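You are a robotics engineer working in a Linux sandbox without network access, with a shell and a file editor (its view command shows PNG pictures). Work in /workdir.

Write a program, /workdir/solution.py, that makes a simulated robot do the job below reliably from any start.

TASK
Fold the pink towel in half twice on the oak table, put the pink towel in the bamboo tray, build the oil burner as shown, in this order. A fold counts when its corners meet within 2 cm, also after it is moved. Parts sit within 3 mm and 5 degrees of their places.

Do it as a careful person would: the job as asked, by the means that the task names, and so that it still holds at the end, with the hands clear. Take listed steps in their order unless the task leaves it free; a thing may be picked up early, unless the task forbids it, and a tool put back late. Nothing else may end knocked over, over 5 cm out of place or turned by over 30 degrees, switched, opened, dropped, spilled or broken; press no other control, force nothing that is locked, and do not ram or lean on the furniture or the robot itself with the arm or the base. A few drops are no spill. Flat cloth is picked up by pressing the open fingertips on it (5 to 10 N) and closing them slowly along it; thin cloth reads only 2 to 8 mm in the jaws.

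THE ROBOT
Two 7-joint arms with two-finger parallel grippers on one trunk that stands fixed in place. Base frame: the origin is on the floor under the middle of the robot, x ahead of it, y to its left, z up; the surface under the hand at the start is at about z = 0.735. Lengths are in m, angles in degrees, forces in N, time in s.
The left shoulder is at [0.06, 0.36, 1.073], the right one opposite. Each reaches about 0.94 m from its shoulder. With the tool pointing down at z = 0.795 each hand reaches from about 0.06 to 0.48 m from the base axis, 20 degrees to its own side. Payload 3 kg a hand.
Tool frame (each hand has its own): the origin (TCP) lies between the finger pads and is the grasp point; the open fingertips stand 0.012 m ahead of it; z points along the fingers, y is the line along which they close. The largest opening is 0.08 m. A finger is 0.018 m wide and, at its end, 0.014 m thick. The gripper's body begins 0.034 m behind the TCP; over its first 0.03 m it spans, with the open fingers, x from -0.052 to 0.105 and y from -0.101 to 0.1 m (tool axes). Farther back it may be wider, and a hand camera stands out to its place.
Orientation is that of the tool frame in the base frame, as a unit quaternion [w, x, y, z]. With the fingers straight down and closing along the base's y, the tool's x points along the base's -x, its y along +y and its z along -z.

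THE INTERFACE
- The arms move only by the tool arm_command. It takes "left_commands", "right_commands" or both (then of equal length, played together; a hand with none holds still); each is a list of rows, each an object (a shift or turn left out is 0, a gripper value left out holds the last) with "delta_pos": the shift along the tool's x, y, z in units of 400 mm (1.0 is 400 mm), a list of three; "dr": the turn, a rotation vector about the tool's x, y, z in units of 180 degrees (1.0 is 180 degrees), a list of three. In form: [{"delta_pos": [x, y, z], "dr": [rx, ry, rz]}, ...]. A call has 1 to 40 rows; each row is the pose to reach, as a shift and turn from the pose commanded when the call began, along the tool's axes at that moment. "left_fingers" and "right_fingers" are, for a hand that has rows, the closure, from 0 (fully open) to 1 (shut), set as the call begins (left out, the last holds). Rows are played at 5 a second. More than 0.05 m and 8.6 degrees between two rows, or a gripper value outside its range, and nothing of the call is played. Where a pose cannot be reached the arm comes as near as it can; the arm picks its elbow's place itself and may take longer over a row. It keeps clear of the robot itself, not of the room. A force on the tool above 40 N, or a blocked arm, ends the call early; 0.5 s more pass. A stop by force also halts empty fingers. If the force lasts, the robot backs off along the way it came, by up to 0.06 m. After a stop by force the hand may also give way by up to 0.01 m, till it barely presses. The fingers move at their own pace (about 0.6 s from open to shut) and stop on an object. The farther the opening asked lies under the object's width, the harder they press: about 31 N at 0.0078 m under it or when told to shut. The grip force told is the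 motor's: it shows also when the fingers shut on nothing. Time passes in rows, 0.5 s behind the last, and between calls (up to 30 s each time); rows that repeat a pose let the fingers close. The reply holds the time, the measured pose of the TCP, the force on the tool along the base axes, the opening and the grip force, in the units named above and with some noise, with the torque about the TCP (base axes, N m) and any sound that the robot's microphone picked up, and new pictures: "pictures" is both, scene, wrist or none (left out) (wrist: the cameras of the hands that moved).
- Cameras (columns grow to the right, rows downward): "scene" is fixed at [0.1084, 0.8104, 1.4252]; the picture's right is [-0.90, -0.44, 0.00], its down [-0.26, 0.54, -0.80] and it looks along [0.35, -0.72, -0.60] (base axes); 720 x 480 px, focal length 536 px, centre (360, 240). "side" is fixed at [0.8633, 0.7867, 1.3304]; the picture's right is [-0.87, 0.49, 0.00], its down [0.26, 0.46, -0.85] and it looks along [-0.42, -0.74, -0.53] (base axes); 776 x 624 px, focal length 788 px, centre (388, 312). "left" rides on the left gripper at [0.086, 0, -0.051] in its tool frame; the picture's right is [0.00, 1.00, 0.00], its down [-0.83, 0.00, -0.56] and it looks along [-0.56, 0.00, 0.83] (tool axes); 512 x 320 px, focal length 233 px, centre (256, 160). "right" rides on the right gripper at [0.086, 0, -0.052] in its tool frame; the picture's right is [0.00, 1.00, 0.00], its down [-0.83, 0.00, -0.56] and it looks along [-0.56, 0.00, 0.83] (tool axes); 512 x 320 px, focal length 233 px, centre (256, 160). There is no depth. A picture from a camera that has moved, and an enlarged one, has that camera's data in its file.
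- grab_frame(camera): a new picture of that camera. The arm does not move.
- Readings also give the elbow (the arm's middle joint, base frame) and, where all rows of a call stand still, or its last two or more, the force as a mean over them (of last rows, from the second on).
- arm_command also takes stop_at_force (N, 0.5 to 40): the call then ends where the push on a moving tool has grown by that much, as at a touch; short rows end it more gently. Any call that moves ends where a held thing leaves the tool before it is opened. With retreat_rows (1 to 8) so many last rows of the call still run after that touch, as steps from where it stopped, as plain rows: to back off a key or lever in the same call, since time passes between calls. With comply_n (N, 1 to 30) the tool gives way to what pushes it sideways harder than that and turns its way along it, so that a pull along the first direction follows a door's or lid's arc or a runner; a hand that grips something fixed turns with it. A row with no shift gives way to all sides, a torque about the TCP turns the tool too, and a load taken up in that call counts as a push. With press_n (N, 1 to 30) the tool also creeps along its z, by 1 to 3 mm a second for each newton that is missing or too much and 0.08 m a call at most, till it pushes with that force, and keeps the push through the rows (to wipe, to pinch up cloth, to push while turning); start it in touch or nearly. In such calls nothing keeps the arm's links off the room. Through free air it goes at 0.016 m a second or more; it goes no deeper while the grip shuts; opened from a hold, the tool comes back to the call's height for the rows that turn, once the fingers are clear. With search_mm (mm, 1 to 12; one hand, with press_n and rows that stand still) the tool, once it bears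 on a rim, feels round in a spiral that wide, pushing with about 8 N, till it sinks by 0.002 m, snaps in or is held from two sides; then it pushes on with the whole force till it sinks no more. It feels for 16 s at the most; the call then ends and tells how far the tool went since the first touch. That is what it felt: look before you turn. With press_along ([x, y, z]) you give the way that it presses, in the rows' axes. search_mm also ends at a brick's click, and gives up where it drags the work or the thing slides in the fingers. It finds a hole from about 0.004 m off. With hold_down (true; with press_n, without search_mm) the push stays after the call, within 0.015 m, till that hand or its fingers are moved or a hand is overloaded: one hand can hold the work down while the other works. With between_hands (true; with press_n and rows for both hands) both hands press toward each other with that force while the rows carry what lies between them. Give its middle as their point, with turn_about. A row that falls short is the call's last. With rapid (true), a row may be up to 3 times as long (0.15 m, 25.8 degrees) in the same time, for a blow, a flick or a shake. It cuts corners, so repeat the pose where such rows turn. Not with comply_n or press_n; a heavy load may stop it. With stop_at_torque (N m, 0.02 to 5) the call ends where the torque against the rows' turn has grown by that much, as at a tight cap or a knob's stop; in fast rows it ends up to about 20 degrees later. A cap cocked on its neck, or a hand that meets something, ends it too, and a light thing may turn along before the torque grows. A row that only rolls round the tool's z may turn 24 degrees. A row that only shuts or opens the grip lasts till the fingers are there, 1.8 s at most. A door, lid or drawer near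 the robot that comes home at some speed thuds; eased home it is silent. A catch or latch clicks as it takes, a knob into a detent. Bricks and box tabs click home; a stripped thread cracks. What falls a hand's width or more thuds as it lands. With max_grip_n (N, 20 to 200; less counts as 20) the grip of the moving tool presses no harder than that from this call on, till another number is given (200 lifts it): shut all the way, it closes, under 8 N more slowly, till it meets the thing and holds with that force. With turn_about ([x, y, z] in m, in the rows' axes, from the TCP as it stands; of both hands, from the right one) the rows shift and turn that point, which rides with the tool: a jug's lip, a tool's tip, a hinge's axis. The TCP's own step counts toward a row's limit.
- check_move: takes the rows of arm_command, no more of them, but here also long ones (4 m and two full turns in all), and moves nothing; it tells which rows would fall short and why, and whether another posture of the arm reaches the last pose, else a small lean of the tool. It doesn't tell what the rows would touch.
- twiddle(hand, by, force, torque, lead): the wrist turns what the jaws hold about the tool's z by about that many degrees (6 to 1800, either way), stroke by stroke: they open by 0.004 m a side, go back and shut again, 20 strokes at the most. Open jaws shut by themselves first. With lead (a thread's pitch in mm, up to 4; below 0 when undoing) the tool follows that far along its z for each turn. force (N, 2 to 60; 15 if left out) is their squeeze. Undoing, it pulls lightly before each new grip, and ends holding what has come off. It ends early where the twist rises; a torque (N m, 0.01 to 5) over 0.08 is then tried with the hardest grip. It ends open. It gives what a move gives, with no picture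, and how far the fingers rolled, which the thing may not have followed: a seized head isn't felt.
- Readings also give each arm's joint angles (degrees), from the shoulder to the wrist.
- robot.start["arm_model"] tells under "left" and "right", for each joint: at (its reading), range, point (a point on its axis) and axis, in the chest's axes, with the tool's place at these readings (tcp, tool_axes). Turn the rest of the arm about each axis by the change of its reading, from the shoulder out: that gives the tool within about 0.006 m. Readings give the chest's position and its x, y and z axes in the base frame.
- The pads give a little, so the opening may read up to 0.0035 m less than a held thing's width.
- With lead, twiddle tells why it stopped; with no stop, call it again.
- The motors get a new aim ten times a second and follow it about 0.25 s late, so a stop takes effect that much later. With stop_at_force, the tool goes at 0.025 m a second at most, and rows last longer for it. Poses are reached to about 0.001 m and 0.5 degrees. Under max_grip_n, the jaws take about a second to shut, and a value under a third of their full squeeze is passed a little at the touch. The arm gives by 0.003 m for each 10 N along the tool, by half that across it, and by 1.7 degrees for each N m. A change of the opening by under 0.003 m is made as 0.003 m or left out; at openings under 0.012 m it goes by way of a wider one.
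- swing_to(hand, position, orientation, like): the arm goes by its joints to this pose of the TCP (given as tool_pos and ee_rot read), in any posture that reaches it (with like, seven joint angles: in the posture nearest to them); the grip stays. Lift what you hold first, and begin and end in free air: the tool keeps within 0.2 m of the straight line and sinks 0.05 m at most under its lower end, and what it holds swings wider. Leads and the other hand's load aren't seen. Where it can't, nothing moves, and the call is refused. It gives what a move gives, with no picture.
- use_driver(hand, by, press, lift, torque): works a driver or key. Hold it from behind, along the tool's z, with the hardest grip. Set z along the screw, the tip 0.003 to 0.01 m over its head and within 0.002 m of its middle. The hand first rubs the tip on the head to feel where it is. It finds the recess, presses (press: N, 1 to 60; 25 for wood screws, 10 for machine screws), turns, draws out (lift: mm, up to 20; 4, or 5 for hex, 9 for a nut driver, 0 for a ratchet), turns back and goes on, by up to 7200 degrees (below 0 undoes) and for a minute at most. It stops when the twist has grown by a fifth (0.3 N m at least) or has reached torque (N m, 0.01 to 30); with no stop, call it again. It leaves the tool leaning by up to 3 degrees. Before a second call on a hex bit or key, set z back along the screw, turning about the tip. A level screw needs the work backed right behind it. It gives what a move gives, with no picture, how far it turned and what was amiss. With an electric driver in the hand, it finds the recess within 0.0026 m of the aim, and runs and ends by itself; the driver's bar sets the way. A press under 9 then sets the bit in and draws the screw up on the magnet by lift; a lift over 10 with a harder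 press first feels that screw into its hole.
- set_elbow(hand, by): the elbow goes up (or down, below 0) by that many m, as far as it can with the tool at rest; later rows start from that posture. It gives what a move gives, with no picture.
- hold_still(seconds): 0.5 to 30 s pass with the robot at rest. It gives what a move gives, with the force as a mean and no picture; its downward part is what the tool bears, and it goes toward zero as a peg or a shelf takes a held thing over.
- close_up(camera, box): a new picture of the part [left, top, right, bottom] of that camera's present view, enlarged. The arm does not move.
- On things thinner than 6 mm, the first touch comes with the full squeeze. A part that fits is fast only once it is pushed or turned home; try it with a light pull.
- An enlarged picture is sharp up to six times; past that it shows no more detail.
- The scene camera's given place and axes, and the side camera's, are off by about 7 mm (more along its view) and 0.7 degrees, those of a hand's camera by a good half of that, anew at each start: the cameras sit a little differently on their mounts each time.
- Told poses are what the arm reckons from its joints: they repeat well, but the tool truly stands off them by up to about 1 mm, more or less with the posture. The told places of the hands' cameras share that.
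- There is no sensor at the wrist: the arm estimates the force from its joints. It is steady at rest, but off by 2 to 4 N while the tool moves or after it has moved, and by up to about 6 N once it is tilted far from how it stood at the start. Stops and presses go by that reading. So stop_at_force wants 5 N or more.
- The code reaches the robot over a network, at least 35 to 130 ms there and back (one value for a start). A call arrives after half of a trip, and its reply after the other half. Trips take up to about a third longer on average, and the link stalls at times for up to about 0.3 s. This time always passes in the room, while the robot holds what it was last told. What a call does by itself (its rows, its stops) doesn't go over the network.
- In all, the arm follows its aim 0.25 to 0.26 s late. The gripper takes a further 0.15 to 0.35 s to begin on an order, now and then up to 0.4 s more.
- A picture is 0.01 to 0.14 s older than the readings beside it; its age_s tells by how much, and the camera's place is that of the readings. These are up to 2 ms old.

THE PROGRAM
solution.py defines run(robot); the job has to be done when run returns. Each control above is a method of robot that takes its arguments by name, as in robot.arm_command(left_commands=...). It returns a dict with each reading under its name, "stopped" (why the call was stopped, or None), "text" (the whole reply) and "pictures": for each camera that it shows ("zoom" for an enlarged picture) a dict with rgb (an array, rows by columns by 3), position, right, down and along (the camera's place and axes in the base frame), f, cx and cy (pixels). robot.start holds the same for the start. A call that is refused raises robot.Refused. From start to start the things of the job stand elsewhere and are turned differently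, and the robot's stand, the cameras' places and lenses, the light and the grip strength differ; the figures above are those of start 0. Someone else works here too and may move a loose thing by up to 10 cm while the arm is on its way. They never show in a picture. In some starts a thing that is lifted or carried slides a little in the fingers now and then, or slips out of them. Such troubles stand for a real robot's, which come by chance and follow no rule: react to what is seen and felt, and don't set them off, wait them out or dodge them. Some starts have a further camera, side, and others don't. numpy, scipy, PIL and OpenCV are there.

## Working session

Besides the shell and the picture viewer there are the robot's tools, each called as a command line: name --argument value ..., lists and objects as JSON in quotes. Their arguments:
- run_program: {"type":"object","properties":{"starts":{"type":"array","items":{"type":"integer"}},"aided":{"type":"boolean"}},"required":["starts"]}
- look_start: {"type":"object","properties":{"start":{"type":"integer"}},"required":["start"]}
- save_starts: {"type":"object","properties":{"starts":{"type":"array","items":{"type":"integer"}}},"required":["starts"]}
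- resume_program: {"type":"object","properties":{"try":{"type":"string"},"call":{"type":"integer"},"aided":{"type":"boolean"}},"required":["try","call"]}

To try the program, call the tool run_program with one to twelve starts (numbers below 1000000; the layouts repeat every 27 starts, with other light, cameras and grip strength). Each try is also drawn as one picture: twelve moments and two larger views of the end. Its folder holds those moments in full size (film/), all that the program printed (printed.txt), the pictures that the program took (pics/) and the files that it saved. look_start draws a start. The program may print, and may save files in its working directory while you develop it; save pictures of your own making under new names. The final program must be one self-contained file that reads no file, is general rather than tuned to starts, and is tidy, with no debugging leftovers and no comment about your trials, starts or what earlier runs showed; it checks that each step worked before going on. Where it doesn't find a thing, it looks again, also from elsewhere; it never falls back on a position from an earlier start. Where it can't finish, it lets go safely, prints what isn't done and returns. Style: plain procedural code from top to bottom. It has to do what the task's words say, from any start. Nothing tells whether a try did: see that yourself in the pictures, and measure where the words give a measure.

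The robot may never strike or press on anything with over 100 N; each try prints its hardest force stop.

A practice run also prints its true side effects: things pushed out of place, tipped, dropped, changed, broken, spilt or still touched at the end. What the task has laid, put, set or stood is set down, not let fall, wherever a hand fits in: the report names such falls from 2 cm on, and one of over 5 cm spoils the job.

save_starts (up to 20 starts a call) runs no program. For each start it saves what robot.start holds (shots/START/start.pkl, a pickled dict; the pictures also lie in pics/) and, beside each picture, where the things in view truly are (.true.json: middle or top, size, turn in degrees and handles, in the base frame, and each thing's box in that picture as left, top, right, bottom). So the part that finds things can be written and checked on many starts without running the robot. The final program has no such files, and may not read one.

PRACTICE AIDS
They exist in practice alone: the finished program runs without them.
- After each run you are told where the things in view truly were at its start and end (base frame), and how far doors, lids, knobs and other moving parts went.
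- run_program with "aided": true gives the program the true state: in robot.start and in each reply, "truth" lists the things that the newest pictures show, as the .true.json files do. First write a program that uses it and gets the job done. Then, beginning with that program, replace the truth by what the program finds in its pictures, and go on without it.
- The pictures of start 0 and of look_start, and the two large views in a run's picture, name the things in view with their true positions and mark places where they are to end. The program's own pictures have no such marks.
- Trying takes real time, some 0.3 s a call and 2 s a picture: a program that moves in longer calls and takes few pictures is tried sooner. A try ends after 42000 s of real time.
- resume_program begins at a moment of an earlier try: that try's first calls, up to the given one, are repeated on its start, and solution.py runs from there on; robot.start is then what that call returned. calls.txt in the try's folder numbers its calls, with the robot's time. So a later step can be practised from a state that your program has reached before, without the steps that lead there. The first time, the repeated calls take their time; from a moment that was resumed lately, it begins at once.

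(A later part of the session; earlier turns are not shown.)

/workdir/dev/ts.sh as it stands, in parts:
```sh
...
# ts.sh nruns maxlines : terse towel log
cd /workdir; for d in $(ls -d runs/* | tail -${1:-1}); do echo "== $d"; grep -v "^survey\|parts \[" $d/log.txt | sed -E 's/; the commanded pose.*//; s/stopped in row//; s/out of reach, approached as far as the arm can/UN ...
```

```bash
cd /workdir && cat src/e_survey.py src/h_main.py dev/hooks.py
```

```text
# ---------------------------------------------------------------- looking

def placed(hand, picture, tool):
    return dict(mounted(picture, tool, state[hand + ' mount']), gap=gap(hand))


def snap(hand, name=''):
    """A picture from a hand's camera; the darkest of several if they are over-exposed."""
    pictures = []
    while len(pictures) < 8 and all(washed_out(picture) > 0.28 for picture in pictures):
        pictures.append(call('grab_frame', camera=hand)['pictures'][hand])
    view = placed(hand, min(pictures, key=washed_out), pose(hand))
    keep(name, hand, view)  # DEV
    return view


def make_way(hand):
    if not gripping([hand]):
        park(hand)


def look_at(hand, target, distance, name='', yaws=(0, -30, 30, -60, 60, -90, 90), pitches=(21, 30, 10, 40, 0, -10, -20), opening=None):
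    """Take a picture from above, with the target clear of the fingers."""
    make_way(OTHER[hand])
    points, stands = obstacles(), []
    for yaw in yaws:
        for pitch in pitches:
            R = down(yaw, pitch)
            p = target - R @ (distance * unit([-0.365, 0, 0.931]) + CAMERA)
            stands.append((strain(hand, p, R) + max(0, 0.02 - clearance(p, R, 0.08, points)), len(stands), p, R))
    travel({hand: min(stands)[2:]}, 0.9, opening and {hand: opening}, rest=1)
    return snap(hand, name)


def survey():
    """Calibrate the hands' cameras and find the table, the leaflet and the bamboo tray."""
    shots = [(hand, state['now']['pictures'][hand], pose(hand)) for hand in HANDS]
    for enough, stands in ((0.6, ((0.62, 0.3, 30), (0.52, 0.25, 5), (0.42, 0.33, 30))),
                           (0.4, ((0.48, 0.42, 35), (0.55, 0.18, 20), (0.68, 0.22, 0)))):
        for x, y, pitch in stands:
            travel({hand: (np.array([x, y * SIDE[hand], 1.12]), down(0, pitch)) for hand in HANDS}, 1.05, rest=2)
            shots += [(hand, call('grab_frame', camera=hand)['pictures'][hand], pose(hand)) for hand in HANDS]
        for hand in HANDS:
            state[hand + ' mount'] = np.median([fit_mount(picture, gap(hand))[0] for by, picture, _ in shots if by == hand], 0)
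        views = [placed(*shot) for shot in shots]
        for (hand, _, _), view in zip(shots, views): keep('survey', hand, view)  # DEV
        world.clear()
        edge, _, table = find_shape(views, (1, 0, 0), TABLE, table_edges)
        world.update(front=edge[0], middle=edge[1])
        foot, yaw, leaflet = find_shape(views, (-0.7, 0, 1), TABLE, leaflet_edge, np.arange(-24, 25, 1.5), 0.18)
        world['leaflet'] = foot, yaw
        centre, yaw, bamboo = find_shape(views, (0.3, 0.4, 0.3), TABLE + 0.02, bamboo_edges, np.arange(-9, 10, 3))
        world['bamboo'] = centre, yaw
        note_survey(table, leaflet, bamboo)  # DEV
        if table > 0.4 and leaflet > enough and bamboo > 0.3:
            return
    raise Trouble('the table, the leaflet or the bamboo tray was not found')


def find_bamboo():
    """Look at the bamboo tray once more and note its place."""
    view = look_at('right', world['bamboo'][0], 0.36, 'bamboo', opening=0.08)
    centre, yaw, score = find_shape([view], (0.3, 0.4, 0.3), TABLE + 0.02, bamboo_edges, world['bamboo'][1] + np.arange(-9, 10, 3))
    note_bamboo(centre, yaw, score)  # DEV
    if score > 0.3:
        world['bamboo'] = centre, yaw


def level_at(p):
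    """The height of what a loose part stands on."""
    return TABLE + 0.004 * (inside(p, *world['tray'], 0.27, 0.22) > 0)


def amber_map(views):
    """How much of a bottle's amber glass is seen above each place on the table."""
    maps = []
    for view in views:
        r, g, b = cv2.split(cv2.GaussianBlur(view['rgb'].astype(np.float32), (0, 0), 0.6))
        amber = np.clip(np.minimum(6 * (r - 1.45 * g), 12 * (g - 1.1 * b)) / (r + 20), 0, 1)
        amber *= on_table(locate(view, pixel_grid(view), TABLE), -0.008) & ~ndimage.binary_dilation(towel_mask(view), iterations=4)
        amber[hidden_mask(view)] = np.nan
        maps += [ndimage.maximum_filter(ndimage.gaussian_filter(sample(amber, project(view, table_map(z))), 1.5, truncate=2), 5)
                 for z in (0.745, 0.758, 0.772)]
    return seen_mean(np.array(maps))


def fallen_bottle(views, guess):
    """The fit of a lying bottle near a guess, either way round, that suits the nearest pictures best."""
    views, fits = sorted(views, key=lambda view: apart(view['position'], guess))[:3], []
    for middle, yaw, _ in (fit_lying(view, guess, 0.03, np.arange(0, 360, 12)) for view in views[:2]):
        for back, turn in ((0, 0), (0, 180), (0.017, 180)):
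            each = [fit_lying(view, middle - back * heading(yaw), 0.004, [yaw + turn]) for view in views]
            fits.append((*each[0][:2], np.mean([fit[2] for fit in each])))
    return max(fits, key=lambda fit: fit[2])


def likeliest_part(views, kind, taken):
    """The likeliest part of a kind, away from those taken: its place, its yaw if it lies on its side, and its score."""
    shape, grid = PARTS[kind], table_map(TABLE)
    if kind == 'bottle':
        hints = amber_map(views)
    else:
        rim = circle(ORIGIN, shape['radius'])
        hints = match(from_above(views, shape['colour'], TABLE + 0.002 + shape['height']), lambda yaw: rim)[0]
    hints[~on_table(grid) | (inside(grid, *world['bamboo'], 0.284, 0.23) > -0.015)] = 0
    best = grid[0, 0], None, 0
    for _ in range(5):
        cell = np.unravel_index(np.argmax(hints), hints.shape)
        guess, weight = at(grid[cell], level_at(grid[cell])), np.sqrt(max(hints[cell], 0))
        fits = [(foot, None, score) for foot, score in (fit_part(view, kind, guess, 0.012) for view in views)]
        if kind == 'bottle' and 0.7 * weight > max(0.3, best[2]) and all(fit[2] < 0.6 for fit in fits):
            fits.append(fallen_bottle(views, guess))
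        for foot, lies, score in fits:
            free = all(apart(foot, part['foot']) > (PARTS[part['kind']]['radius'] + 0.01 if part['lies'] is None else 0.04)
                       for part in taken)
            if free and score * weight > best[2] and (lies is None or score > 0.43):
                best = foot, lies, score * weight
        hints[np.linalg.norm(grid - grid[cell], axis=2) < 0.03] = 0
    return best


def move_base(centre, yaw):
    """Note a new place of the base; the parts that are built in go with it."""
    before, was = world.get('base', (centre, yaw))
    turn = (yaw - was + 90) % 180 - 90
    for part in world['parts']:
        if part['built']:
            part['foot'] = centre + Rotation.from_euler('z', turn, degrees=True).apply(part['foot'] - before)
    world['base'] = centre, was + turn


def find_parts():
    """Find the parts tray, the base and all the parts that are not yet built in."""
    built = [part for part in world.get('parts', []) if part['built']]
    missing = sorted(ORDER[len(built):], key=lambda kind: -PARTS[kind]['radius'])
    park('right')
    views = []
    for stands in (((0.2, 0.42), (0.32, 0.42), (0.32, 0.15), (0.2, 0.15)), ((0.1, 0.0), (0.38, 0.0), (0.38, 0.3), (0.1, 0.3))):
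        world['parts'] = list(built)
        for depth, across in stands:
            y = world['middle'] + across
            x = np.clip(world['front'] + depth, 0.42, min(0.66, 0.62 + 0.7 * y))
            travel({'left': (np.array([x, y, 1.04]), down(0, 30))}, 1.04, {'left': 0.08}, rest=2)
            views.append(snap('left', 'parts'))
        *world['tray'], tray = find_shape(views, (-1, 0, 0.5), TABLE + 0.009, tray_edges, np.arange(-90, 90, 2))
        centre, yaw, base = find_shape(views, TEAL, TABLE + 0.018, lambda yaw: base_edges(ORIGIN, yaw), np.arange(-90, 90, 3))
        move_base(centre, yaw)
        scores = [tray, base]
        for kind in missing:
            foot, lies, score = likeliest_part(views, kind, world['parts'])
            world['parts'].append(dict(kind=kind, foot=foot, lies=lies, built=False))
            scores.append(score)
        note_parts(scores)  # DEV
        if min(scores) > 0.3:
            return
    raise Trouble('not all parts of the oil burner were found')


# ---------------------------------------------------------------- the job

def prepare():
    """Find everything on the table and clear the place for folding."""
    survey()
    find_parts()
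    choose_place()
    edge = see_towel(fold_place(0.15), 0.38, 'heap')
    heap = np.concatenate([edge.mean(0) + (edge[::3] - edge.mean(0)) * share for share in np.arange(0.2, 1.01, 0.1)])
    world['heap'] = np.concatenate([heap + UP * z for z in (0.005, 0.025)])
    make_room()
    del world['heap']


def run(robot):
    state.update(robot=robot, now=robot.start)
    to_do = ['folding the towel and putting it in the tray', 'building the oil burner']
    try:
        prepare()
        fold_towel()
        to_do.pop(0)
        build_burner()
    except (Trouble, robot.Refused) as trouble:
        print('Not done: ' + '; '.join(to_do) + '. Reason:', trouble)
        for hand in HANDS:
            let_go(hand)
    park(*HANDS)
PICS=[]
def keep(name,hand,view):
    r=state.get('last',{}); v=dict(view,hand=hand); v['png']=cv2.imencode('.png',v.pop('rgb'))[1].tobytes()
    PICS.append((name,v,r.get('truth'),{k:x for k,x in state['now'].items() if k not in('pictures','truth','text','arm_model')},dict(state.get('lay',{}),call=state.get('calls'),world={k:x for k,x in copy.deepcopy(world).items() if k!='heap'})))
    if name in('spread','strip','packet','tray','half','top'):
        t=truth('pink towel')
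        if not t and name in('spread','strip','packet'): print(f"@{state['calls']} t={state['now']['t']:.0f} {name.upper()}")
        if t:
            c=np.array(t[0]['own_corners']); state['c']=c
            if name=='strip':
                l=np.argsort(c[:,1]); r=sorted(l[:2],key=lambda k:c[k,2]); l=sorted(l[2:],key=lambda k:-c[k,2]); state['roles']=o=r+l; q=np.array([rel(p) for p in c])
                print(f"@{state['calls']} STRIP L {mm(q[o[2]]-q[o[3]])} R {mm(q[o[1]]-q[o[0]])}")
            elif name in('packet','tray'):
                o=state.get('roles',np.argsort(c[:,2])); off=(t[0]['centre']-world['bamboo'][0])[:2]; tr=abs(off[1])<.1
                q=np.array([(p[1],-p[0]) if tr else rel(p) for p in c])[o]
                print(f"@{state['calls']} {'TRAY' if tr else 'PACKET'} spread {mm([max(apart(p,q) for p in c for q in c)])} z{mm([np.ptp(c[:,2])])}:",' '.join(mm(p-q[0]) for p in q[1:]),'| at',mm(off))
            elif name=='spread': print(f"@{state['calls']} t={state['now']['t']} spread: open {t[0]['lies_open']}",' '.join(mm(rel(p)) for p in c))
def dump(): pickle.dump(PICS,open('pics.pkl','wb'))
def truth(name=None): return [x for x in state.get('last',{}).get('truth') or [] if name in (None,x['name'])]
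_call=call
def call(name,**a):
    state['calls']=state.get('calls',0)+1; r=_call(name,**a)
    if r.get('pictures'): state['last']=r
    return r
def lay(name): return [t for t in LAYOUTS[state['lay']['n']] if t['name']==name]
def guess_layout(T):
    return min(LAYOUTS,key=lambda s:sum(min([apart(t.get('centre',t.get('top')),u.get('centre',u.get('top'))) for u in LAYOUTS[s] if u['name']==t['name']] or [0]) for t in T))
def note_survey(*sc):
    o=f'survey {np.round(sc,2)}'
    if 'lay' in state:
        b=lay('bamboo tray')[0]; b=np.array(b.get('top') or b['centre']); o+=f" layout {state['lay']['n']} table {mm([world['front']-b[0]+.2,world['middle']-b[1]-.345])} bamboo {mm((world['bamboo'][0]-b)[:2])}"
        for t in lay('oil burner leaflet'): o+=f" leaflet {mm((world['leaflet'][0]-t['centre']+.0965*heading(t['yaw']+90))[:2])}"
    print(o)
def note_parts(sc): print(f"@{state['calls']} parts",np.round(sc,2))
def near_true(kind,p):
    c=[t for t in truth() if KIND.get(t['name'])==kind]
    return min(c,key=lambda t:apart(t['centre'],p)) if c else None
def note_fit(tag,kind,foot,score,seat=None):
    t=near_true(kind,foot); e=apart(foot,t['centre']) if t else 0
    if seat is not None:
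        B=truth('burner base'); o=''
        if t and B: o=f" true: tilt {t['tilt']} foot {t['foot_top_z'][0]} r {mm([apart(t['centre'],B[0]['centre'])])}"
        print(f"  {kind} seat off {mm1([apart(foot,seat)])} q {score:.2f}"+o)
    elif score<.5 or e>.0025: print(f"  {tag} {kind} q {score:.2f} err {mm1([e])}",t and t['tilt'])
def note_plan(part,plan): print(f"@{state['calls']} {part['kind']} {plan[0][0]} yaws {yaw_of(plan[0],plan[1]):.0f},{yaw_of(plan[0],plan[2]):.0f} pitch {np.degrees(np.arcsin(plan[1][2,0])):.0f}",end=' ')
def note_depth(hand,p): print('dz',mm1([pose(hand)[0][2]-p[2]]),end=' ')
def note_base(c,yaw,score):
    B=truth('burner base'); print(f"[base {score:.2f} {mm1([apart(c,B[0]['centre'])]) if B else ''}]",end='')
def note_grip(tag,h): print(f"  @{state['calls']} taut {mm([apart(pose('left')[0],pose('right')[0])])} gaps {mm1([gap(h) for h in HANDS])}" if tag=='taut' else f"@{state['calls']} {tag} gap {mm1([gap(h)])} z {mm(pose(h)[0][2:])}")
def note_shift(h,s,m): print(f"  {h[0]} shift {mm(s[:2])} ({mm1([np.median(m)])})",end=' ')
def note_hem(score,a,b,plans,qa,qb): print(f"  hem {score:.2f} {mm(rel(a))} {mm(rel(b))} len {mm([apart(a,b)])} q {qa:.2f} {qb:.2f} {''.join('-' if not p else 'B' if not p[1] else 'P' if p[1]<.025 else 'Q' for p in plans.values())}")
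def note_one(h,tip,inward):
    t=truth('pink towel'); print(f"  @{state['calls']} one {h[0]} {mm(rel(tip))} dir {bearing(inward):.0f}",t and 'true '+mm([min(apart(tip,c) for c in t[0]['own_corners'])]))
def note_half(cs):
    c=state.get('c'); print('  half',[None if k is None else mm(rel(k[0]))+('' if c is None else ' err '+mm((k[0]-min(c,key=lambda p:np.linalg.norm(p-k[0])))[:2])) for k in cs])
def note_tips(h,l,r,a,b):
    t=truth('pink towel'); z=t and [min(t[0]['own_corners'],key=lambda c:apart(c,p)) for p in(a,b)]
    print(f'  tips {h[0]}:{l:.2f},{r:.2f}',z and mm([apart(z[0],a),apart(z[1],b)]))
def note_miss(ends): print(f"  @{state['calls']} MISS {miss(ends):.1f}",*(mm(pose(h)[0]-e[0]) for h,e in ends.items()))
def note_before(k):
    for h in HANDS[k-1:]: snap(h,'before%d'%k)
    t=truth('pink towel')
    if t:
        c=np.array(t[0]['own_corners']); q=np.array([rel(p) for p in c])
        if k==1:
            l=np.argsort(c[:,1]); o=sorted(l[:2],key=lambda k:c[k,2])+sorted(l[2:],key=lambda k:-c[k,2])
            print(f"@{state['calls']} BEFORE L {mm(q[o[2]]-q[o[3]])},{mm([c[o[2],2]-TABLE])} R {mm(q[o[1]]-q[o[0]])},{mm([c[o[1],2]-TABLE])}")
        else:
            o=state['roles']; print(f"@{state['calls']} BEFORE",*(f'{mm(q[j]-q[o[0]])},{mm([c[j,2]-TABLE])}' for j in o[1:]),'hand',mm(np.array(rel(pose('right')[0]))-q[o[0]]))
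def note_after(k):
    for h in HANDS[k>1:]: snap(h,'after%d'%k)
def note_box(sides,fill): print(f'  box {mm(sides)} fill {fill:.2f}')
def note_spot(d,r): print(f'  spot D {mm([d])} room {mm([r])}',end='')
def note_top(s,c):
    t=truth('pink towel'); o=''
    if t and 'roles' in state: b=np.array(rel(t[0]['own_corners'][state['roles'][0]])); o=f" ref-BR {mm(rel(s)-b)} BR {mm(b)}"
    print('  top',mm(np.subtract(rel(s),rel(c)))+o)
def note_joints(t,h,over=0):
    j=state['now'][h+'_joint angles']
    if abs(j[4])>=over: print(f"  {t} {h[0]} {np.round(j).astype(int).tolist()}",end='\n' if 'to' in t else ' ')
def rel(p): o,y=world['place']; return [(np.array(p)-o)@heading(y),(np.array(p)-o)@heading(y+90)]
def note_spread(x):
    t=truth('pink towel'); c=t and t[0]['own_corners']; print('  est',mm([x]),'true',c and mm([max(apart(p,q) for p in c for q in c)]))
def note_bamboo(c,yaw,q): print(f"  bamboo {mm((c-world['bamboo'][0])[:2])} {yaw-world['bamboo'][1]:.0f} q {q:.2f}")
_shut=shut_on_cloth
def shut_on_cloth(h,f):
    r=_shut(h,f); note_grip({'bite':'bite','pinch_edge':'edge','gather':'gather'}[__import__('sys')._getframe(1).f_code.co_name],h); return r
CAP=9999
OP2=.05
def experiment(*a): return False
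class Cap(Exception): pass
_snap=snap
def snap(h,name=''):
    if state['now']['t']>CAP and name in('spread','tip','base','parts','strip'): raise Cap()
    return _snap(h,name)
_run=run
def run(robot):
    if robot.start.get('truth'): state['lay']={'n':guess_layout(robot.start['truth'])}
    try: _run(robot)
    except Cap: print('NOTE cap')
    except Exception: print(traceback.format_exc())
    finally: print('END t',state['now']['t'],'calls',state.get('calls')); dump()
def note_low(h,drop):
    t=truth('pink towel'); print(f"ACT d{mm([drop])}/{t and mm([min(c[2] for c in t[0]['own_corners'])-.76])}")
def note_lying(part,m,y,q,grip,goal):
    t=near_true('bottle',m); print(f"@{state['calls']} LYING {mm(m)} {y:.0f} d {mm((m-part['foot'])[:2])},{y-part['lies']:.0f} q {q:.2f} {'cap' if grip[0][0]>0 else 'body'} -> {mm(goal[0])} {yaw_of('left',goal[1]):.0f}",t and f"true {mm(t['centre'])}",np.round(state['now']['left_joint angles']).astype(int).tolist())
```

```bash
cd /workdir && for s in 206 205 208 0 2 ; do echo "=== $s"; cat runs/084_start$s/log.txt | sed -E 's/<[^>]*> //g' | cut -c1-260 | head -70; done
```

```text
=== 206
survey [0.68 0.96 0.91] layout 17 table -1,0 bamboo -1,3 leaflet 3,7
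@18 parts [0.91 0.98 0.82 0.79 0.87 0.69 0.64]
TOPPLE 399,40,735 30
@34 parts [0.92 0.98 0.79 0.78 0.85 0.69 0.56]
@36 LYING 434,60,735 24 d -0,4,0 q 0.64 body -> 728,117,751 60 true 435,59,748 [14, 22, 24, 138, -70, 28, -55]
@39 raise gap 24.0 z 750
dz 2.3 @54 parts [0.93 0.98 0.8  0.79 0.85 0.68 0.56]
@57 LYING 722,111,735 239 d 1,2,-2 q 0.70 body -> 728,117,751 -120 true 722,112,748 [3, 51, 21, 86, -22, 47, -87]
@60 raise gap 23.8 z 751
dz -0.2 @74 parts [0.92 0.98 0.77 0.81 0.87 0.71 0.55]
@76 LYING 733,107,735 239 d 2,3,-2 q 0.63 body -> 728,117,751 75 true 732,106,748 [17, 51, 0, 83, 27, 49, 74]
@79 raise gap 24.0 z 750
dz -0.7 @93 parts [0.91 0.98 0.79 0.81 0.85 0.68 0.55]
@95 LYING 726,108,735 254 d 2,3,-1 q 0.65 body -> 728,117,751 -120 true 726,109,747 [7, 50, 17, 86, -18, 47, -75]
@98 raise gap 23.8 z 751
dz -0.4 @112 parts [0.91 0.98 0.8  0.8  0.86 0.7  0.55]
@114 LYING 725,111,735 239 d 2,4,-3 q 0.68 body -> 728,117,751 -120 true 723,109,747 [5, 51, 19, 86, -20, 47, -88]
@117 raise gap 23.8 z 751
  [@118 stopped in row 6 (left hand): the held thing left the tool]
@129 parts [0.91 0.99 0.82 0.81 0.86 0.7  0.56]
@131 LYING 727,128,735 241 d 3,3,-3 q 0.70 body -> 808,297,751 -120 true 726,126,748 [4, 50, 18, 87, -19, 46, -87]
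@134 raise gap 23.8 z 751
  [@135 stopped in row 5 (left hand): the held thing left the tool]
@146 parts [0.93 0.98 0.8  0.77 0.86 0.74 0.48]
@148 LYING 735,157,735 242 d 1,3,-0 q 0.64 cap -> 744,157,791 -90 true 735,156,748 [25, 52, 6, 84, -64, 66, -50]
@151 raise gap 18.3 z 755
dz 0.2 TROUBLE a bottle has fallen over and could not be stood up
END t 407.6 calls 160
=== 205
survey [0.85 0.93 0.79] layout 16 table -1,2 bamboo -1,3 leaflet -2,-3
@18 parts [0.97 0.98 0.64 0.84 0.92 0.63 0.58]
TOPPLE 442,391,735 30
@33 parts [0.97 0.98 0.62 0.86 0.91 0.65 0.53]
@35 LYING 477,403,735 21 d -0,-2,1 q 0.68 body -> 424,340,751 -90 true 479,405,748 [-2, 13, -3, 153, 3, 14, 13]
@38 raise gap 23.9 z 751
dz 0.3 @52 parts [0.97 0.97 0.66 0.86 0.92 0.67 0.31]
@54 LYING 424,331,735 270 d -7,-1,1 q 0.63 cap -> 428,338,791 -120 true 425,330,747 [17, 20, 8, 143, -57, 61, -17]
@57 raise gap 18.2 z 754
dz -0.4 @77 parts [0.97 0.98 0.6  0.86 0.92 0.77 0.65]
@77 chimney l yaws -40,-40 pitch -0 dz -1.0 @96 parts [0.96 0.98 0.66 0.87 0.92 0.64 0.62]
[base 0.84 1.6]@98 tealight l yaws -110,-40 pitch -0 [base 0.60 1.3]dz -0.1 [base 0.83 1.3]  tealight seat off 1.1 q 0.90 true: tilt 0 foot 0.747 r 1
@112 chimney l yaws -50,-40 pitch -0   at chimney q 0.49 err 1.1 0
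[base 0.67 1.3]dz -0.8 [base 0.66 1.6]  chimney seat off 0.8 q 0.63 true: tilt 0 foot 0.747 r 0
@126 dish l yaws -40,-70 pitch -0 dz 0.6 [base 0.68 1.8]  dish seat off 13.4 q 0.33 true: tilt 0 foot 0.739 r 125
@139 dish l yaws -150,-10 pitch 30   [@146 left hand out of reach, approached as far as the arm can: row 29 (row 29: the arm is stretched; short by 0.004 m and 3.0 degrees)]
  @146 MISS 56.6 -3,3,226
@159 parts [0.91 0.59 0.2  0.74 0.71]
@167 parts [0.92 0.62 0.24 0.76 0.73]
TROUBLE not all parts of the oil burner were found
END t 372.8 calls 168
=== 208
survey [0.84 0.9  0.82] layout 19 table 1,-2 bamboo -5,-1 leaflet 2,-3
@18 parts [0.93 0.96 0.74 0.73 0.82 0.76 0.66]
TOPPLE 471,341,739 315
@33 parts [0.92 0.97 0.76 0.73 0.82 0.7  0.55]
TROUBLE a bottle has fallen over and could not be stood up
END t 74.7 calls 34
=== 0
survey [0.82 0.97 0.94] layout 0 table -1,4 bamboo -1,1 leaflet 0,1
@18 parts [0.98 0.98 0.66 0.81 0.91 0.68 0.62]
TOPPLE 441,480,735 315
@33 parts [0.98 0.95 0.65 0.8  0.92 0.65 0.47]
@35 LYING 463,451,735 309 d -0,-1,4 q 0.71 body -> 720,441,751 -60 true 465,450,748 [4, 14, -15, 153, 16, 14, -80]
@38 raise gap 23.8 z 751
dz 0.3 @52 parts [0.98 0.98 0.64 0.75 0.92 0.61 0.39]
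@54 LYING 725,433,735 300 d 3,-0,0 q 0.59 cap -> 724,441,791 -90 true 725,432,747 [16, 66, -16, 59, -24, 88, -47]
@57 raise gap 18.2 z 754
dz -1.2 @71 parts [0.98 0.98 0.66 0.79 0.91 0.67 0.59]
@71 chimney l yaws -40,-40 pitch -0 dz -0.4 @90 parts [0.98 0.98 0.8  0.81 0.92 0.67 0.66]
[base 0.89 1.2]@92 tealight l yaws -40,0 pitch -0 [base 0.76 0.8]dz 0.3 [base 0.87 1.2]  tealight seat off 0.9 q 0.88 true: tilt 0 foot 0.747 r 1
@106 chimney l yaws -40,-40 pitch -0 [base 0.73 1.1]dz 0.9 [base 0.71 1.2]  chimney seat off 0.1 q 0.68 true: tilt 0 foot 0.747 r 1
@120 dish l yaws -40,-10 pitch 30 [base 0.61 1.9]dz 0.7 [base 0.70 1.7]  dish seat off 1.6 q 0.60 true: tilt 0 foot 0.808 r 2
TOPPLE 542,289,739 30
@145 parts [0.95 0.64 0.67 0.5 ]
@145 bottle l yaws -40,-70 pitch -10   pre bottle q 0.20 err 9.8 90
@156 parts [0.95 0.65 0.63 0.46]
[base 0.69 1.7]@159 bottle l yaws -40,-70 pitch -10   pre bottle q 0.18 err 21.9 90
@176 parts [0.95 0.65 0.66 0.46]
[base 0.69 1.6]@179 bottle l yaws -40,-70 pitch -10   pre bottle q 0.18 err 22.1 90
@195 parts [0.94 0.66 0.68 0.44]
[base 0.70 1.5]@197 bottle l yaws -40,-70 pitch -10   pre bottle q 0.19 err 15.5 90
@207 parts [0.95 0.64 0.68 0.51]
[base 0.70 1.5]@209 bottle l yaws -40,-70 pitch -10   pre bottle q 0.16 err 6.3 90
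@220 parts [0.95 0.63 0.64 0.44]
[base 0.70 1.3]@222 bottle l yaws -40,-70 pitch -10   pre bottle q 0.21 err 18.0 90
@233 parts [0.94 0.66 0.68 0.49]
[base 0.69 1.8]TROUBLE the bottle does not sit in its place
END t 467.7 calls 237
=== 2
survey [0.73 0.95 0.87] layout 2 table 1,-2 bamboo 1,-1 leaflet 2,-0
@18 parts [0.98 0.98 0.54 0.84 0.85 0.79 0.61]
TOPPLE 458,30,735 90
@33 parts [0.97 0.98 0.55 0.86 0.86 0.81 0.4 ]
TROUBLE a bottle has fallen over and could not be stood up
END t 81.8 calls 34
```

```bash
cd /workdir && for s in 4 5 1 3 6 8 7; do echo "=== $s"; cat runs/084_start$s/log.txt | sed -E 's/<[^>]*> //g' | grep -E "TOPPLE|LYING|raise|TROUBLE|MISS|parts|Trace|stop|left the" | cut -c1-260 | head -70; done
```

```text
=== 4
@18 parts [0.95 0.98 0.78 0.84 0.94 0.8  0.74]
TOPPLE 478,391,735 30
@33 parts [0.95 0.98 0.8  0.84 0.94 0.77 0.67]
@35 LYING 511,407,735 23 d -3,-0,-1 q 0.74 cap -> 530,414,791 -120 true 511,407,748 [-10, 42, -2, 99, 10, 88, 8]
@38 raise gap 18.1 z 754
dz 0.8 @57 parts [0.95 0.98 0.8  0.86 0.94 0.76 0.61]
@57 bottle l yaws -40,-40 pitch -0 dz 0.6 @76 parts [0.95 0.98 0.81 0.86 0.94 0.64 0.62]
TOPPLE 527,406,735 45
@131 parts [0.97 0.75 0.64 0.55]
@133 LYING 555,429,735 38 d -4,-1,-1 q 0.70 body -> 786,456,751 75 true 555,430,748 [-20, 22, 11, 137, -11, 22, -156]
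@136 raise gap 23.8 z 751
dz 0.3 @151 parts [0.97 0.76 0.63 0.49]
@153 LYING 783,449,735 256 d -3,-3,-2 q 0.67 cap -> 786,455,791 -90 true 784,449,747 [8, 53, -6, 84, -60, 55, -56]
@156 raise gap 18.1 z 754
  [@157 the left forearm leant on something, up to 38 N stopped in row 19 (left hand): the arm was blocked (forearm on something outside)]
@170 parts [0.97 0.76 0.65 0.54]
TROUBLE a bottle has fallen over and could not be stood up
=== 5
@18 parts [0.98 0.97 0.59 0.8  0.82 0.74 0.65]
TOPPLE 587,144,739 150
@33 parts [0.98 0.98 0.62 0.79 0.81 0.74 0.3 ]
@35 LYING 559,162,739 149 d 2,1,2 q 0.66 body -> 430,59,751 -120 true 558,163,752 [9, 27, 12, 128, -12, 27, -183]
@38 raise gap 23.8 z 756
dz 0.4 @52 parts [0.95 0.98 0.62 0.78 0.81 0.72 0.51]
@54 LYING 426,53,735 239 d 0,0,-0 q 0.65 cap -> 430,58,791 -120 true 425,52,747 [36, 33, 21, 121, -58, 73, -22]
@57 raise gap 18.1 z 754
@75 parts [0.98 0.97 0.61 0.8  0.83 0.71 0.63]
@75 bottle l yaws -40,-40 pitch -0 dz -0.8 @94 parts [0.98 0.97 0.66 0.76 0.82 0.75 0.56]
@134 parts [0.97 0.61 0.73 0.78 0.63]
TOPPLE 460,334,735 330
@161 parts [0.94 0.61 0.52 0.35]
TROUBLE a bottle has fallen over and could not be stood up
=== 1
@19 parts [0.96 0.98 0.83 0.74 0.89 0.7  0.6 ]
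TOPPLE 411,292,739 180
@36 parts [0.95 0.98 0.87 0.74 0.86 0.6  0.42]
@38 LYING 378,291,739 180 d 2,0,1 q 0.61 body -> 368,59,751 60 true 378,292,752 [6, 8, 4, 155, 5, 37, 6]
@41 raise gap 23.9 z 755
dz 0.0 @55 parts [0.96 0.98 0.85 0.75 0.87 0.61 0.53]
@57 LYING 365,51,735 240 d 1,-1,1 q 0.67 cap -> 508,158,791 -120 true 364,51,747 [40, 30, 24, 126, -54, 73, -17]
@60 raise gap 18.2 z 754
dz 0.7 @78 parts [0.96 0.98 0.84 0.75 0.88 0.75 0.6 ]
@78 bottle l yaws -40,-40 pitch 10 dz 0.8 @89 dish l yaws -30,-120 pitch -0 dz 0.7 @100 bottle l yaws -40,-60 pitch -0 dz 0.0 @119 parts [0.96 0.98 0.87 0.88 0.87 0.74 0.72]
@159 parts [0.98 0.6  0.88 0.74 0.73]
TOPPLE 423,491,735 60
@190 parts [0.98 0.59 0.74 0.46]
@192 LYING 445,521,735 55 d 1,1,1 q 0.74 cap -> 444,519,791 -90 true 446,522,748 [-22, 36, -11, 112, 23, 82, 8]
@195 raise gap 18.2 z 754
dz 0.5 @213 parts [0.97 0.6  0.73 0.58]
@228 bottle l yaws -40,-70 pitch -10   [@235 stopped in row 4 (left hand): the held thing left the tool]
@248 parts [0.98 0.57 0.58]
=== 3
@18 parts [0.96 0.97 0.78 0.85 0.89 0.63 0.52]
TOPPLE 706,487,735 165
@33 parts [0.96 0.97 0.78 0.84 0.9  0.57 0.56]
@35 LYING 674,497,735 163 d 2,0,1 q 0.57 body -> 746,490,751 90 true 673,497,748 [-2, 38, -11, 108, 12, 35, -38]
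@38 raise gap 23.8 z 750
dz -1.0 @53 parts [0.96 0.97 0.73 0.85 0.9  0.59 0.48]
@55 LYING 745,481,735 268 d 1,-2,0 q 0.61 cap -> 746,489,791 -90 true 745,480,748 [-1, 50, 4, 87, -64, 63, -49]
@58 raise gap 18.4 z 754
dz -0.8 @73 parts [0.96 0.97 0.78 0.83 0.89 0.74 0.61]
@73 chimney l yaws -40,-40 pitch -0 dz 0.5 @84 dish l yaws -100,0 pitch -0 dz -1.1 @103 parts [0.95 0.97 0.78 0.78 0.89 0.73 0.59]
TOPPLE 746,483,735 195
@158 parts [0.98 0.84 0.58 0.33]
@160 LYING 714,468,735 202 d 1,-1,1 q 0.71 body -> 639,506,751 -30 true 713,467,748 [-26, 44, 18, 98, -19, 41, -157]
@163 raise gap 24.1 z 751
dz 2.0 @177 parts [0.98 0.85 0.6  0.54]
@179 LYING 647,503,735 330 d 1,-1,2 q 0.65 cap -> 646,509,791 -90 true 648,502,747 [-1, 62, -3, 63, -24, 98, -29]
@182 raise gap 18.0 z 754
dz -0.1 @197 parts [0.98 0.85 0.76 0.62]
=== 6
@18 parts [0.97 0.94 0.69 0.71 0.83 0.78 0.56]
TOPPLE 392,117,735 315
@33 parts [0.97 0.95 0.66 0.7  0.85 0.61 0.52]
@35 LYING 412,86,735 308 d -0,-1,-3 q 0.73 body -> 432,97,751 -120 true 411,87,748 [24, 16, 11, 148, -10, 16, -4]
@38 raise gap 23.8 z 751
dz -0.1 @52 parts [0.97 0.94 0.68 0.74 0.84 0.68 0.65]
@54 LYING 428,91,735 239 d -2,-0,-1 q 0.74 cap -> 432,96,791 -120 true 428,92,747 [33, 30, 21, 126, -60, 70, -21]
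@57 raise gap 18.2 z 754
@76 parts [0.97 0.93 0.68 0.68 0.84 0.82 0.62]
@76 bottle l yaws -40,-40 pitch -0 dz 0.8 @87 bottle l yaws -40,-40 pitch -0 dz -0.3 @106 parts [0.98 0.96 0.64 0.72 0.84 0.67 0.63]
TOPPLE 528,309,735 165
@161 parts [0.96 0.68 0.69 0.54]
@163 LYING 493,319,735 166 d -1,-0,-1 q 0.65 body -> 452,97,751 60 true 491,319,748 [6, 22, 0, 133, -3, 46, -4]
@166 raise gap 24.1 z 751
  [@167 stopped in row 5 (left hand): the held thing left the tool]
@178 parts [0.96 0.7  0.65 0.59]
@180 LYING 503,323,735 166 d -3,-0,0 q 0.69 body -> 501,454,751 -30 true 502,324,748 [9, 18, -3, 145, 4, 17, -193]
@183 raise gap 23.8 z 750
dz -0.3 @197 parts [0.96 0.68 0.66 0.43]
@199 LYING 507,449,735 331 d -2,0,5 q 0.65 cap -> 508,457,791 -90 true 507,450,748 [0, 38, 1, 108, -26, 80, -18]
@202 raise gap 18.2 z 754
dz 0.4 @219 parts [0.96 0.7  0.67 0.66]
=== 8
@19 parts [0.97 0.99 0.73 0.81 0.93 0.69 0.69]
TOPPLE 677,258,735 270
@36 parts [0.97 0.99 0.77 0.78 0.93 0.69 0.32]
@38 LYING 672,221,735 260 d 0,2,6 q 0.55 body -> 656,250,751 -90 true 671,220,748 [10, 36, 2, 109, -3, 35, -91]
@41 raise gap 23.8 z 750
dz -0.3 @55 parts [0.97 0.99 0.69 0.79 0.93 0.67 0.36]
@57 LYING 655,242,735 268 d 1,1,-0 q 0.56 body -> 656,250,751 -90 true 654,241,748 [11, 34, 0, 114, 1, 32, -82]
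@60 raise gap 23.8 z 752
dz 0.7 @74 parts [0.97 0.99 0.72 0.78 0.93 0.68 0.37]
@76 LYING 657,240,735 270 d 1,-3,0 q 0.61 body -> 656,250,751 -90 true 657,241,747 [11, 34, -1, 114, 1, 32, -81]
@79 raise gap 23.8 z 750
dz -0.7 @93 parts [0.97 0.99 0.74 0.76 0.93 0.68 0.36]
@95 LYING 656,243,735 270 d 2,1,-0 q 0.62 cap -> 656,249,791 -90 true 656,243,747 [29, 47, -4, 93, -44, 72, -39]
@98 raise gap 18.1 z 754
dz 0.8 @114 parts [0.97 0.99 0.74 0.78 0.93 0.69 0.68]
@114 bottle l yaws -40,-40 pitch 20 dz 0.3 @125 bottle l yaws -40,-40 pitch -0 dz -0.9 @136 dish l yaws -40,-40 pitch -0 dz -0.1 @155 parts [0.97 0.99 0.75 0.74 0.94 0.61 0.56]
TOPPLE 454,383,739 240
@210 parts [0.95 0.65 0.6  0.47]
@212 LYING 435,355,739 234 d 2,2,3 q 0.70 body -> 400,149,751 -105 true 434,354,752 [13, 10, -10, 159, 11, 12, -121]
@215 raise gap 23.6 z 755
dz -0.2 @229 parts [0.96 0.65 0.64 0.55]
@231 LYING 400,143,735 255 d 3,-0,0 q 0.67 body -> 400,149,751 -120 true 398,142,747 [26, 12, 5, 155, -6, 13, -70]
@234 raise gap 23.8 z 751
dz 0.0 @248 parts [0.96 0.63 0.62 0.56]
@250 LYING 395,142,735 239 d 2,-1,-0 q 0.67 cap -> 400,148,791 -120 true 395,142,747 [29, 24, 23, 138, -62, 67, -16]
@253 raise gap 18.0 z 755
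dz 0.5 @270 parts [0.96 0.65 0.69 0.63]
=== 7
@18 parts [0.94 0.99 0.68 0.87 0.83 0.66 0.61]
@22 chimney l yaws -40,-40 pitch -0 dz -0.5 @42 parts [0.93 0.99 0.61 0.84 0.81 0.68 0.63]
@68 parts [0.93 0.99 0.53 0.91 0.7  0.59]
```

```bash
cd /workdir && cat dev/off.py dev/l3.py dev/pk.py; cat src/d_fit.py | sed -n '/^def part_edges/,$p' | head -150; grep -n "^def " src/d_fit.py src/c_see.py
```

```text
# offline access to the solution's parts
import sys,glob; sys.path.insert(0,'/workdir/dev')
from pk import load
from mont import mont
from layouts import LAYOUTS
for f in sorted(glob.glob('/workdir/src/[a-e]_*.py')): exec(compile(open(f).read(),f,'exec'))
def mm(v): return ','.join(f'{x*1000:.0f}' for x in v)
def mm1(v): return ','.join(f'{x*1000:.1f}' for x in v)
KIND={'unlit tealight':'tealight','burner chimney':'chimney','oil dish':'dish','geranium oil bottle':'bottle'}
def prep(v):
    h=v['hand']; state['now']=v['now']
    if 'tool' not in v: v['tool']=pose(h); v['gap']=gap(h)
    for k in('position','right','down','along'): v[k]=np.array(v[k],float)
    L=LAYOUTS[v['lay']['n']]; b=[t for t in L if t['name']=='bamboo tray'][0]; b=np.array(b.get('top') or b['centre'])
    world.update(bamboo=(at(b,.755),0),front=b[0]-.2,middle=b[1]+.345); return v
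def views(pat,*names):
    for r in sorted(glob.glob('/workdir/runs/'+pat)):
        try: V=load(r)
        except FileNotFoundError: continue
        for v in V:
            if not names or v['name'].startswith(names): yield prep(v)
def bgr(v): return v['rgb'][:,:,::-1].copy()
def draw(im,v,P,col=(255,0,0),closed=True):
    cv2.polylines(im,[((project(v,P)-.5)*16).round().astype(np.int32)],closed,col,1,cv2.LINE_AA,4)
def label(im,v,P,s,col=(255,0,0)):
    u,w=project(v,P); cv2.circle(im,(int(u),int(w)),3,col,1); cv2.putText(im,s,(int(u)+4,int(w)),0,.4,col)
def tag(v): return v['run'].split('/')[-1].replace('_start','/')+' '+v['name']

def true_of(v,name):
    return [t for t in LAYOUTS[v['lay']['n']] if t['name']==name]
_M={}
def calibrated(V):
    out=[]
    for v in V:
        k=(v['run'],v['hand'])
        if k not in _M:
            m,q=fit_mount({k:x for k,x in v.items() if k!='gap'},v['gap']); _M[k]=m
            if q<.4: print('weak mount',k,q)
        out.append(mounted(v,v['tool'],_M[k]))
    return out
exec(open('/workdir/dev/off.py').read()); exec(open('/workdir/src/f_parts.py').read())
import time
for r,i in (('205',12),('208',8),('208',12),('209',4),('204',0)):
    W=[v for v in load('/workdir/runs/083_start'+r) if v['name']=='parts']; world.clear(); world.update(W[min(i+3,len(W)-1)]['lay']['world']); L=W[-1]['lay']['world']; world.update(tray=L['tray'],base=L['base']); W=W[i:i+4]; state['now']=W[0]['now']
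    n=len(world['parts']); t=time.time()
    for kind in sorted(ORDER[n:],key=lambda k:-PARTS[k]['radius']):
        f,l,q=likeliest_part(W,kind,[dict({'lies':None},**p) for p in world['parts']]); world['parts'].append(dict(kind=kind,foot=f,lies=l,built=False)); print(r,kind,mm(f),l,round(q,2),end='; ')
    print(round(time.time()-t,1))
    for p in world['parts']:
        if p.get('lies') is not None:
            t=time.time(); pl=plan_raising(p); print(pl and (pl[0],pl[1][0],mm(pl[2][0]),yaw_of('left',pl[2][1])),time.time()-t)
import pickle,glob,cv2,numpy as np,sys
sys.path.insert(0,'/workdir/dev')
from mont import mont
def load(run):
    out=[]
    for n,v,t,now,lay in pickle.load(open(run+'/pics.pkl','rb')):
        v=dict(v); v['rgb']=cv2.imdecode(np.frombuffer(v.pop('png'),np.uint8),1); v.update(name=n,truth=t,now=now,lay=lay,run=run); out.append(v)
    return out
if __name__=='__main__':
    # pk.py glob cols width names(comma) [from to]
    V=[v for r in sorted(glob.glob('/workdir/runs/'+sys.argv[1])) for v in load(r) if any(v['name'].startswith(k) for k in sys.argv[4].split(','))]
    if len(sys.argv)>5: V=V[int(sys.argv[5]):int(sys.argv[6])]
    mont([v['rgb'][:,:,::-1].copy() for v in V],'/workdir/tmp/a.png',int(sys.argv[2]),int(sys.argv[3]),labels=[v['run'].split('start')[1]+' '+v['name'] for v in V]); print(len(V))
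def part_edges(kind, foot, eye):
    if kind == 'tealight':
        return circle(foot + UP * 0.016, 0.019)
    if kind == 'dish':
        return joined(*cylinder(foot, 0.0288, 0.0075, 0.021, eye))
    if kind == 'chimney':
        return joined(*cylinder(foot, 0.029, 0, 0.068, eye), circle(foot + UP * 0.068, 0.0248))
    return joined(*cylinder(foot, 0.0122, 0.0005, 0.033, eye)[:3], *cylinder(foot, 0.0094, 0.045, 0.0603, eye)[1:])


def fit_part(view, kind, foot, reach):
    foot, _, score = fit_shape(view, lambda place, yaw: part_edges(kind, place, view['position']), foot, reach)
    return foot, score


def fit_lying(view, place, reach, yaws):
    """Fit a bottle that lies on its side. Returns the place under its middle, the yaw of its cap and the score."""
    def edges(middle, yaw):
        R, foot = down(yaw, -90), middle + 0.0125 * UP - 0.03 * heading(yaw)
        eye = (view['position'] - foot) @ R
        body, cap = cylinder(ORIGIN, 0.012, 0.0005, 0.035, eye), cylinder(ORIGIN, 0.0092, 0.044, 0.06, eye)
        ends = [(points[2:12] + UP * z, along[2:12]) for (points, along), z in ((body[0], 0), (cap[0], 0), (cap[0], 0.016))]
        points, along = joined(*body[1:3] * 2, *cap[1:3] * 2, *ends)
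        return foot + points @ R.T, along @ R.T

    return fit_shape(view, edges, place, reach, yaws)


def base_edges(centre, yaw):
    return joined(rounded(centre, yaw, 0.17, 0.0796, 0.0375), circle(centre, -0.0297),
                  *(circle(centre + side * 0.06 * heading(yaw), -0.0132, 24) for side in (-1, 1)))


def pad_edges(opening):
    """The outlines of the two dark finger pads in the tool frame."""
    edges = np.array([[(9, 1, 9.4), (9, 6, 9.4)], [(9, 9.2, 7.4), (9, 8.6, -4.1)], [(7, 8.6, -5.1), (-7, 8.6, -5.1)],
                      [(-9, 6, -5.1), (-9, 1, -5.1)], [(0, -3.7, 0.5), (2, -3.7, 3)]]) / 1000 + (0, opening / 2, 0)
    return joined(*(line(b, a, 8) for a, b in edges), *(line(a, b, 8) for a, b in edges * (1, -1, 1)))


def mounted(picture, tool, mount):
    """The picture of a hand's camera, placed by the tool's pose and the camera's mount (x, y, z, roll)."""
    p, R = tool
    along = unit([-0.5623, 0, 0.8269])
    right = Rotation.from_rotvec(along * mount[3]).apply([0, 1, 0])
    return dict(picture, tool=tool, position=p + R @ mount[:3], along=R @ along, right=R @ right, down=R @ np.cross(along, right))


def fit_mount(picture, opening):
    """Where the camera sits on its hand, from the place of the finger pads in its picture, and the fit's score."""
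    image, edges, tool = tones(picture), pad_edges(opening), (ORIGIN, np.eye(3))
    shifts = shift_grid(0.014, 0.014)
    scores = edge_score(mounted(picture, tool, np.r_[CAMERA, 0]), image, edges, 1.5, shifts)
    return climb(lambda mount: edge_score(mounted(picture, tool, mount), image, edges, 0.8),
                 np.r_[CAMERA - shifts[np.argmax(scores), 0], 0], np.array([0.0005, 0.0005, 0.0005, 0.005]))


# ---------------------------------------------------------------- searching the table

def table_map(z):
    x, y = np.meshgrid(np.arange(0.1, 1.2, CELL), np.arange(-0.8, 0.8, CELL), indexing='ij')
    return np.stack([x, y, np.full_like(x, z)], -1)


def hidden_mask(view):
    """The pixels that show the fingers or the leaflet."""
    mask = finger_mask(view).astype(np.uint8)
    if 'leaflet' in world:
        sheet = leaflet_points(0.01)
        sheet = sheet[(sheet - view['position']) @ view['along'] > 0.02]
        if len(sheet):
            fill_hull(mask, view, sheet)
    return mask > 0


def from_above(views, weights, z):
    """A colour mix of each view as a map of the level z; NaN where the view shows nothing of it."""
    grid = table_map(z)
    return np.array([sample(np.where(hidden_mask(view), np.nan, channel(view, weights)), project(view, grid)) for view in views])


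def seen_mean(maps):
    return np.nansum(maps, 0) / np.maximum(np.isfinite(maps).sum(0), 1)


def match(maps, shape, yaws=(0,)):
    """For each place on the map, how well the maps fall across the outline shape(yaw), and the best yaw."""
    slopes = np.array([np.gradient(cv2.GaussianBlur(level, (5, 5), 0.9)) for level in maps])
    slopes = seen_mean(slopes / np.sqrt((slopes ** 2).sum(1, keepdims=True) + 3 ** 2)).astype(np.float32)
    scores = []
    for yaw in yaws:
        points, along = shape(yaw)
        cells = np.round(points[:, :2] / CELL).astype(int)
        half = np.abs(cells).max(0)
        kernel = np.zeros((*(2 * half + 1), 2), np.float32)
        np.add.at(kernel, tuple((cells + half).T), np.cross(UP, along)[:, :2] / len(points))
        scores.append(sum(cv2.filter2D(slopes[k], -1, kernel[..., k], borderType=cv2.BORDER_CONSTANT) for k in (0, 1)))
    return np.max(scores, 0), np.array(yaws, float)[np.argmax(scores, 0)]


def find_shape(views, weights, z, shape, yaws=(0,), margin=0.0):
    """The place, yaw and score of the best match of a level outline, with its middle this far from the table's edges."""
    score, yaw = match(from_above(views, weights, z), shape, yaws)
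    grid = table_map(z)
    if 'front' in world:
        score[~on_table(grid, margin)] = -1
    best = np.unravel_index(np.argmax(score), score.shape)
    return grid[best], yaw[best], score[best]


def table_edges(yaw):
    """The table's front edge and the near halves of its sides, round the middle of the front edge."""
    a, b, c, d = np.array([(0.4, 0.61, 0), (-0.01, 0.61, 0), (-0.01, -0.61, 0), (0.4, -0.61, 0)])
    return joined(line(a, b, 40), line(b, c, 80), line(c, d, 40))


def leaflet_edge(yaw):
    return line(0.21 * heading(yaw + 90), -0.21 * heading(yaw + 90), 60)


def tray_edges(yaw):
    return rounded(ORIGIN, yaw, 0.27, 0.22, 0.012)


def bamboo_edges(yaw):
    inner, along = rounded(ORIGIN, yaw, 0.268, 0.214, 0.01)
    return joined(rounded(ORIGIN, yaw, 0.284, 0.23, 0.015), (inner, -along))
# ---------------------------------------------------------------- measuring the fold

def wedge_scores(view, p, ways, shifts, span):
    """How well the picture shows a corner with sides that run these two ways, for each shift from p."""
    image = tones(view)
    return np.min([np.max([edge_score(view, image, line(p + 0.002 * heading(yaw), p + 0.025 * heading(yaw), 16), span, shifts)
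                           for yaw in bearing(way) + np.arange(-20, 21, 4)], 0) for way in ways], 0)


def sight_line(view, p, heights, other, edge):
    """The points at these heights that one view shows at p, and the other one within the towel's outline."""
    points = np.array([locate(view, project(view, p), z) for z in heights])
    contour = project(other, edge).astype(np.float32)
    within = np.array([cv2.pointPolygonTest(contour, tuple(pixel), True) for pixel in project(other, points)])
    return points[within >= min(0, within.max())]


def top_corner(view, start, ways):
    """The top layer's corner: the innermost of the corners that show near start."""
    shifts = shift_grid(0.025) + 0.013 * sum(ways)
    scores = wedge_scores(view, start, ways, shifts, 1.5).reshape(51, 51)
    peaks = shifts[((scores == ndimage.maximum_filter(scores, 7)) & (scores >= min(0.55, 0.8 * scores.max()))).ravel(), 0]
    return start + max(peaks, key=lambda shift: shift @ sum(ways), default=ORIGIN)
src/d_fit.py:3:def channel(view, weights):
src/d_fit.py:8:def circle(centre, radius, count=40):
src/d_fit.py:14:def line(a, b, count=12):
src/d_fit.py:18:def joined(*curves):
src/d_fit.py:22:def rounded(centre, yaw, length, width, radius):
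src/d_fit.py:33:def cylinder(foot, radius, low, high, eye):
src/d_fit.py:43:def tones(view):
src/d_fit.py:55:def edge_score(view, image, edges, span, shifts=ORIGIN):
src/d_fit.py:67:def shift_grid(reach, rise=0.0):
src/d_fit.py:72:def climb(score, start, steps):
src/d_fit.py:79:def fit_shape(view, shape, place, reach, yaws=(0,)):
src/d_fit.py:89:def part_edges(kind, foot, eye):
src/d_fit.py:99:def fit_part(view, kind, foot, reach):
src/d_fit.py:104:def fit_lying(view, place, reach, yaws):
src/d_fit.py:117:def base_edges(centre, yaw):
src/d_fit.py:122:def pad_edges(opening):
src/d_fit.py:129:def mounted(picture, tool, mount):
src/d_fit.py:137:def fit_mount(picture, opening):
src/d_fit.py:148:def table_map(z):
src/d_fit.py:153:def hidden_mask(view):
src/d_fit.py:164:def from_above(views, weights, z):
src/d_fit.py:170:def seen_mean(maps):
src/d_fit.py:174:def match(maps, shape, yaws=(0,)):
src/d_fit.py:189:def find_shape(views, weights, z, shape, yaws=(0,), margin=0.0):
src/d_fit.py:199:def table_edges(yaw):
src/d_fit.py:205:def leaflet_edge(yaw):
src/d_fit.py:209:def tray_edges(yaw):
src/d_fit.py:213:def bamboo_edges(yaw):
src/d_fit.py:218:def wedge_scores(view, p, ways, shifts, span):
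src/d_fit.py:225:def sight_line(view, p, heights, other, edge):
src/d_fit.py:233:def top_corner(view, start, ways):
src/d_fit.py:241:def corner_spread(close, above, guess, ways, level):
src/c_see.py:3:def project(view, points):
src/c_see.py:10:def rays(view, pixels):
src/c_see.py:16:def locate(view, pixels, z):
src/c_see.py:22:def sample(image, pixels):
src/c_see.py:31:def fill_hull(mask, view, points):
src/c_see.py:35:def finger_mask(view):
src/c_see.py:46:def on_table(points, margin=0.0):
src/c_see.py:51:def pixel_grid(view):
src/c_see.py:58:def washed_out(picture):
src/c_see.py:63:def pinkness(view):
src/c_see.py:71:def towel_mask(view):
src/c_see.py:83:def towel_outline(view, z=TABLE + 0.003):
src/c_see.py:102:def signed_area(points):
src/c_see.py:107:def turning(edge, reach):
src/c_see.py:113:def outline_corners(edge):
src/c_see.py:120:def sharp_corners(edge):
src/c_see.py:126:def corner_at(edge, index):
src/c_see.py:136:def corner_near(edge, guess, reach):
src/c_see.py:142:def box_of(edge):
src/c_see.py:150:def hem_pairs(edge):
```

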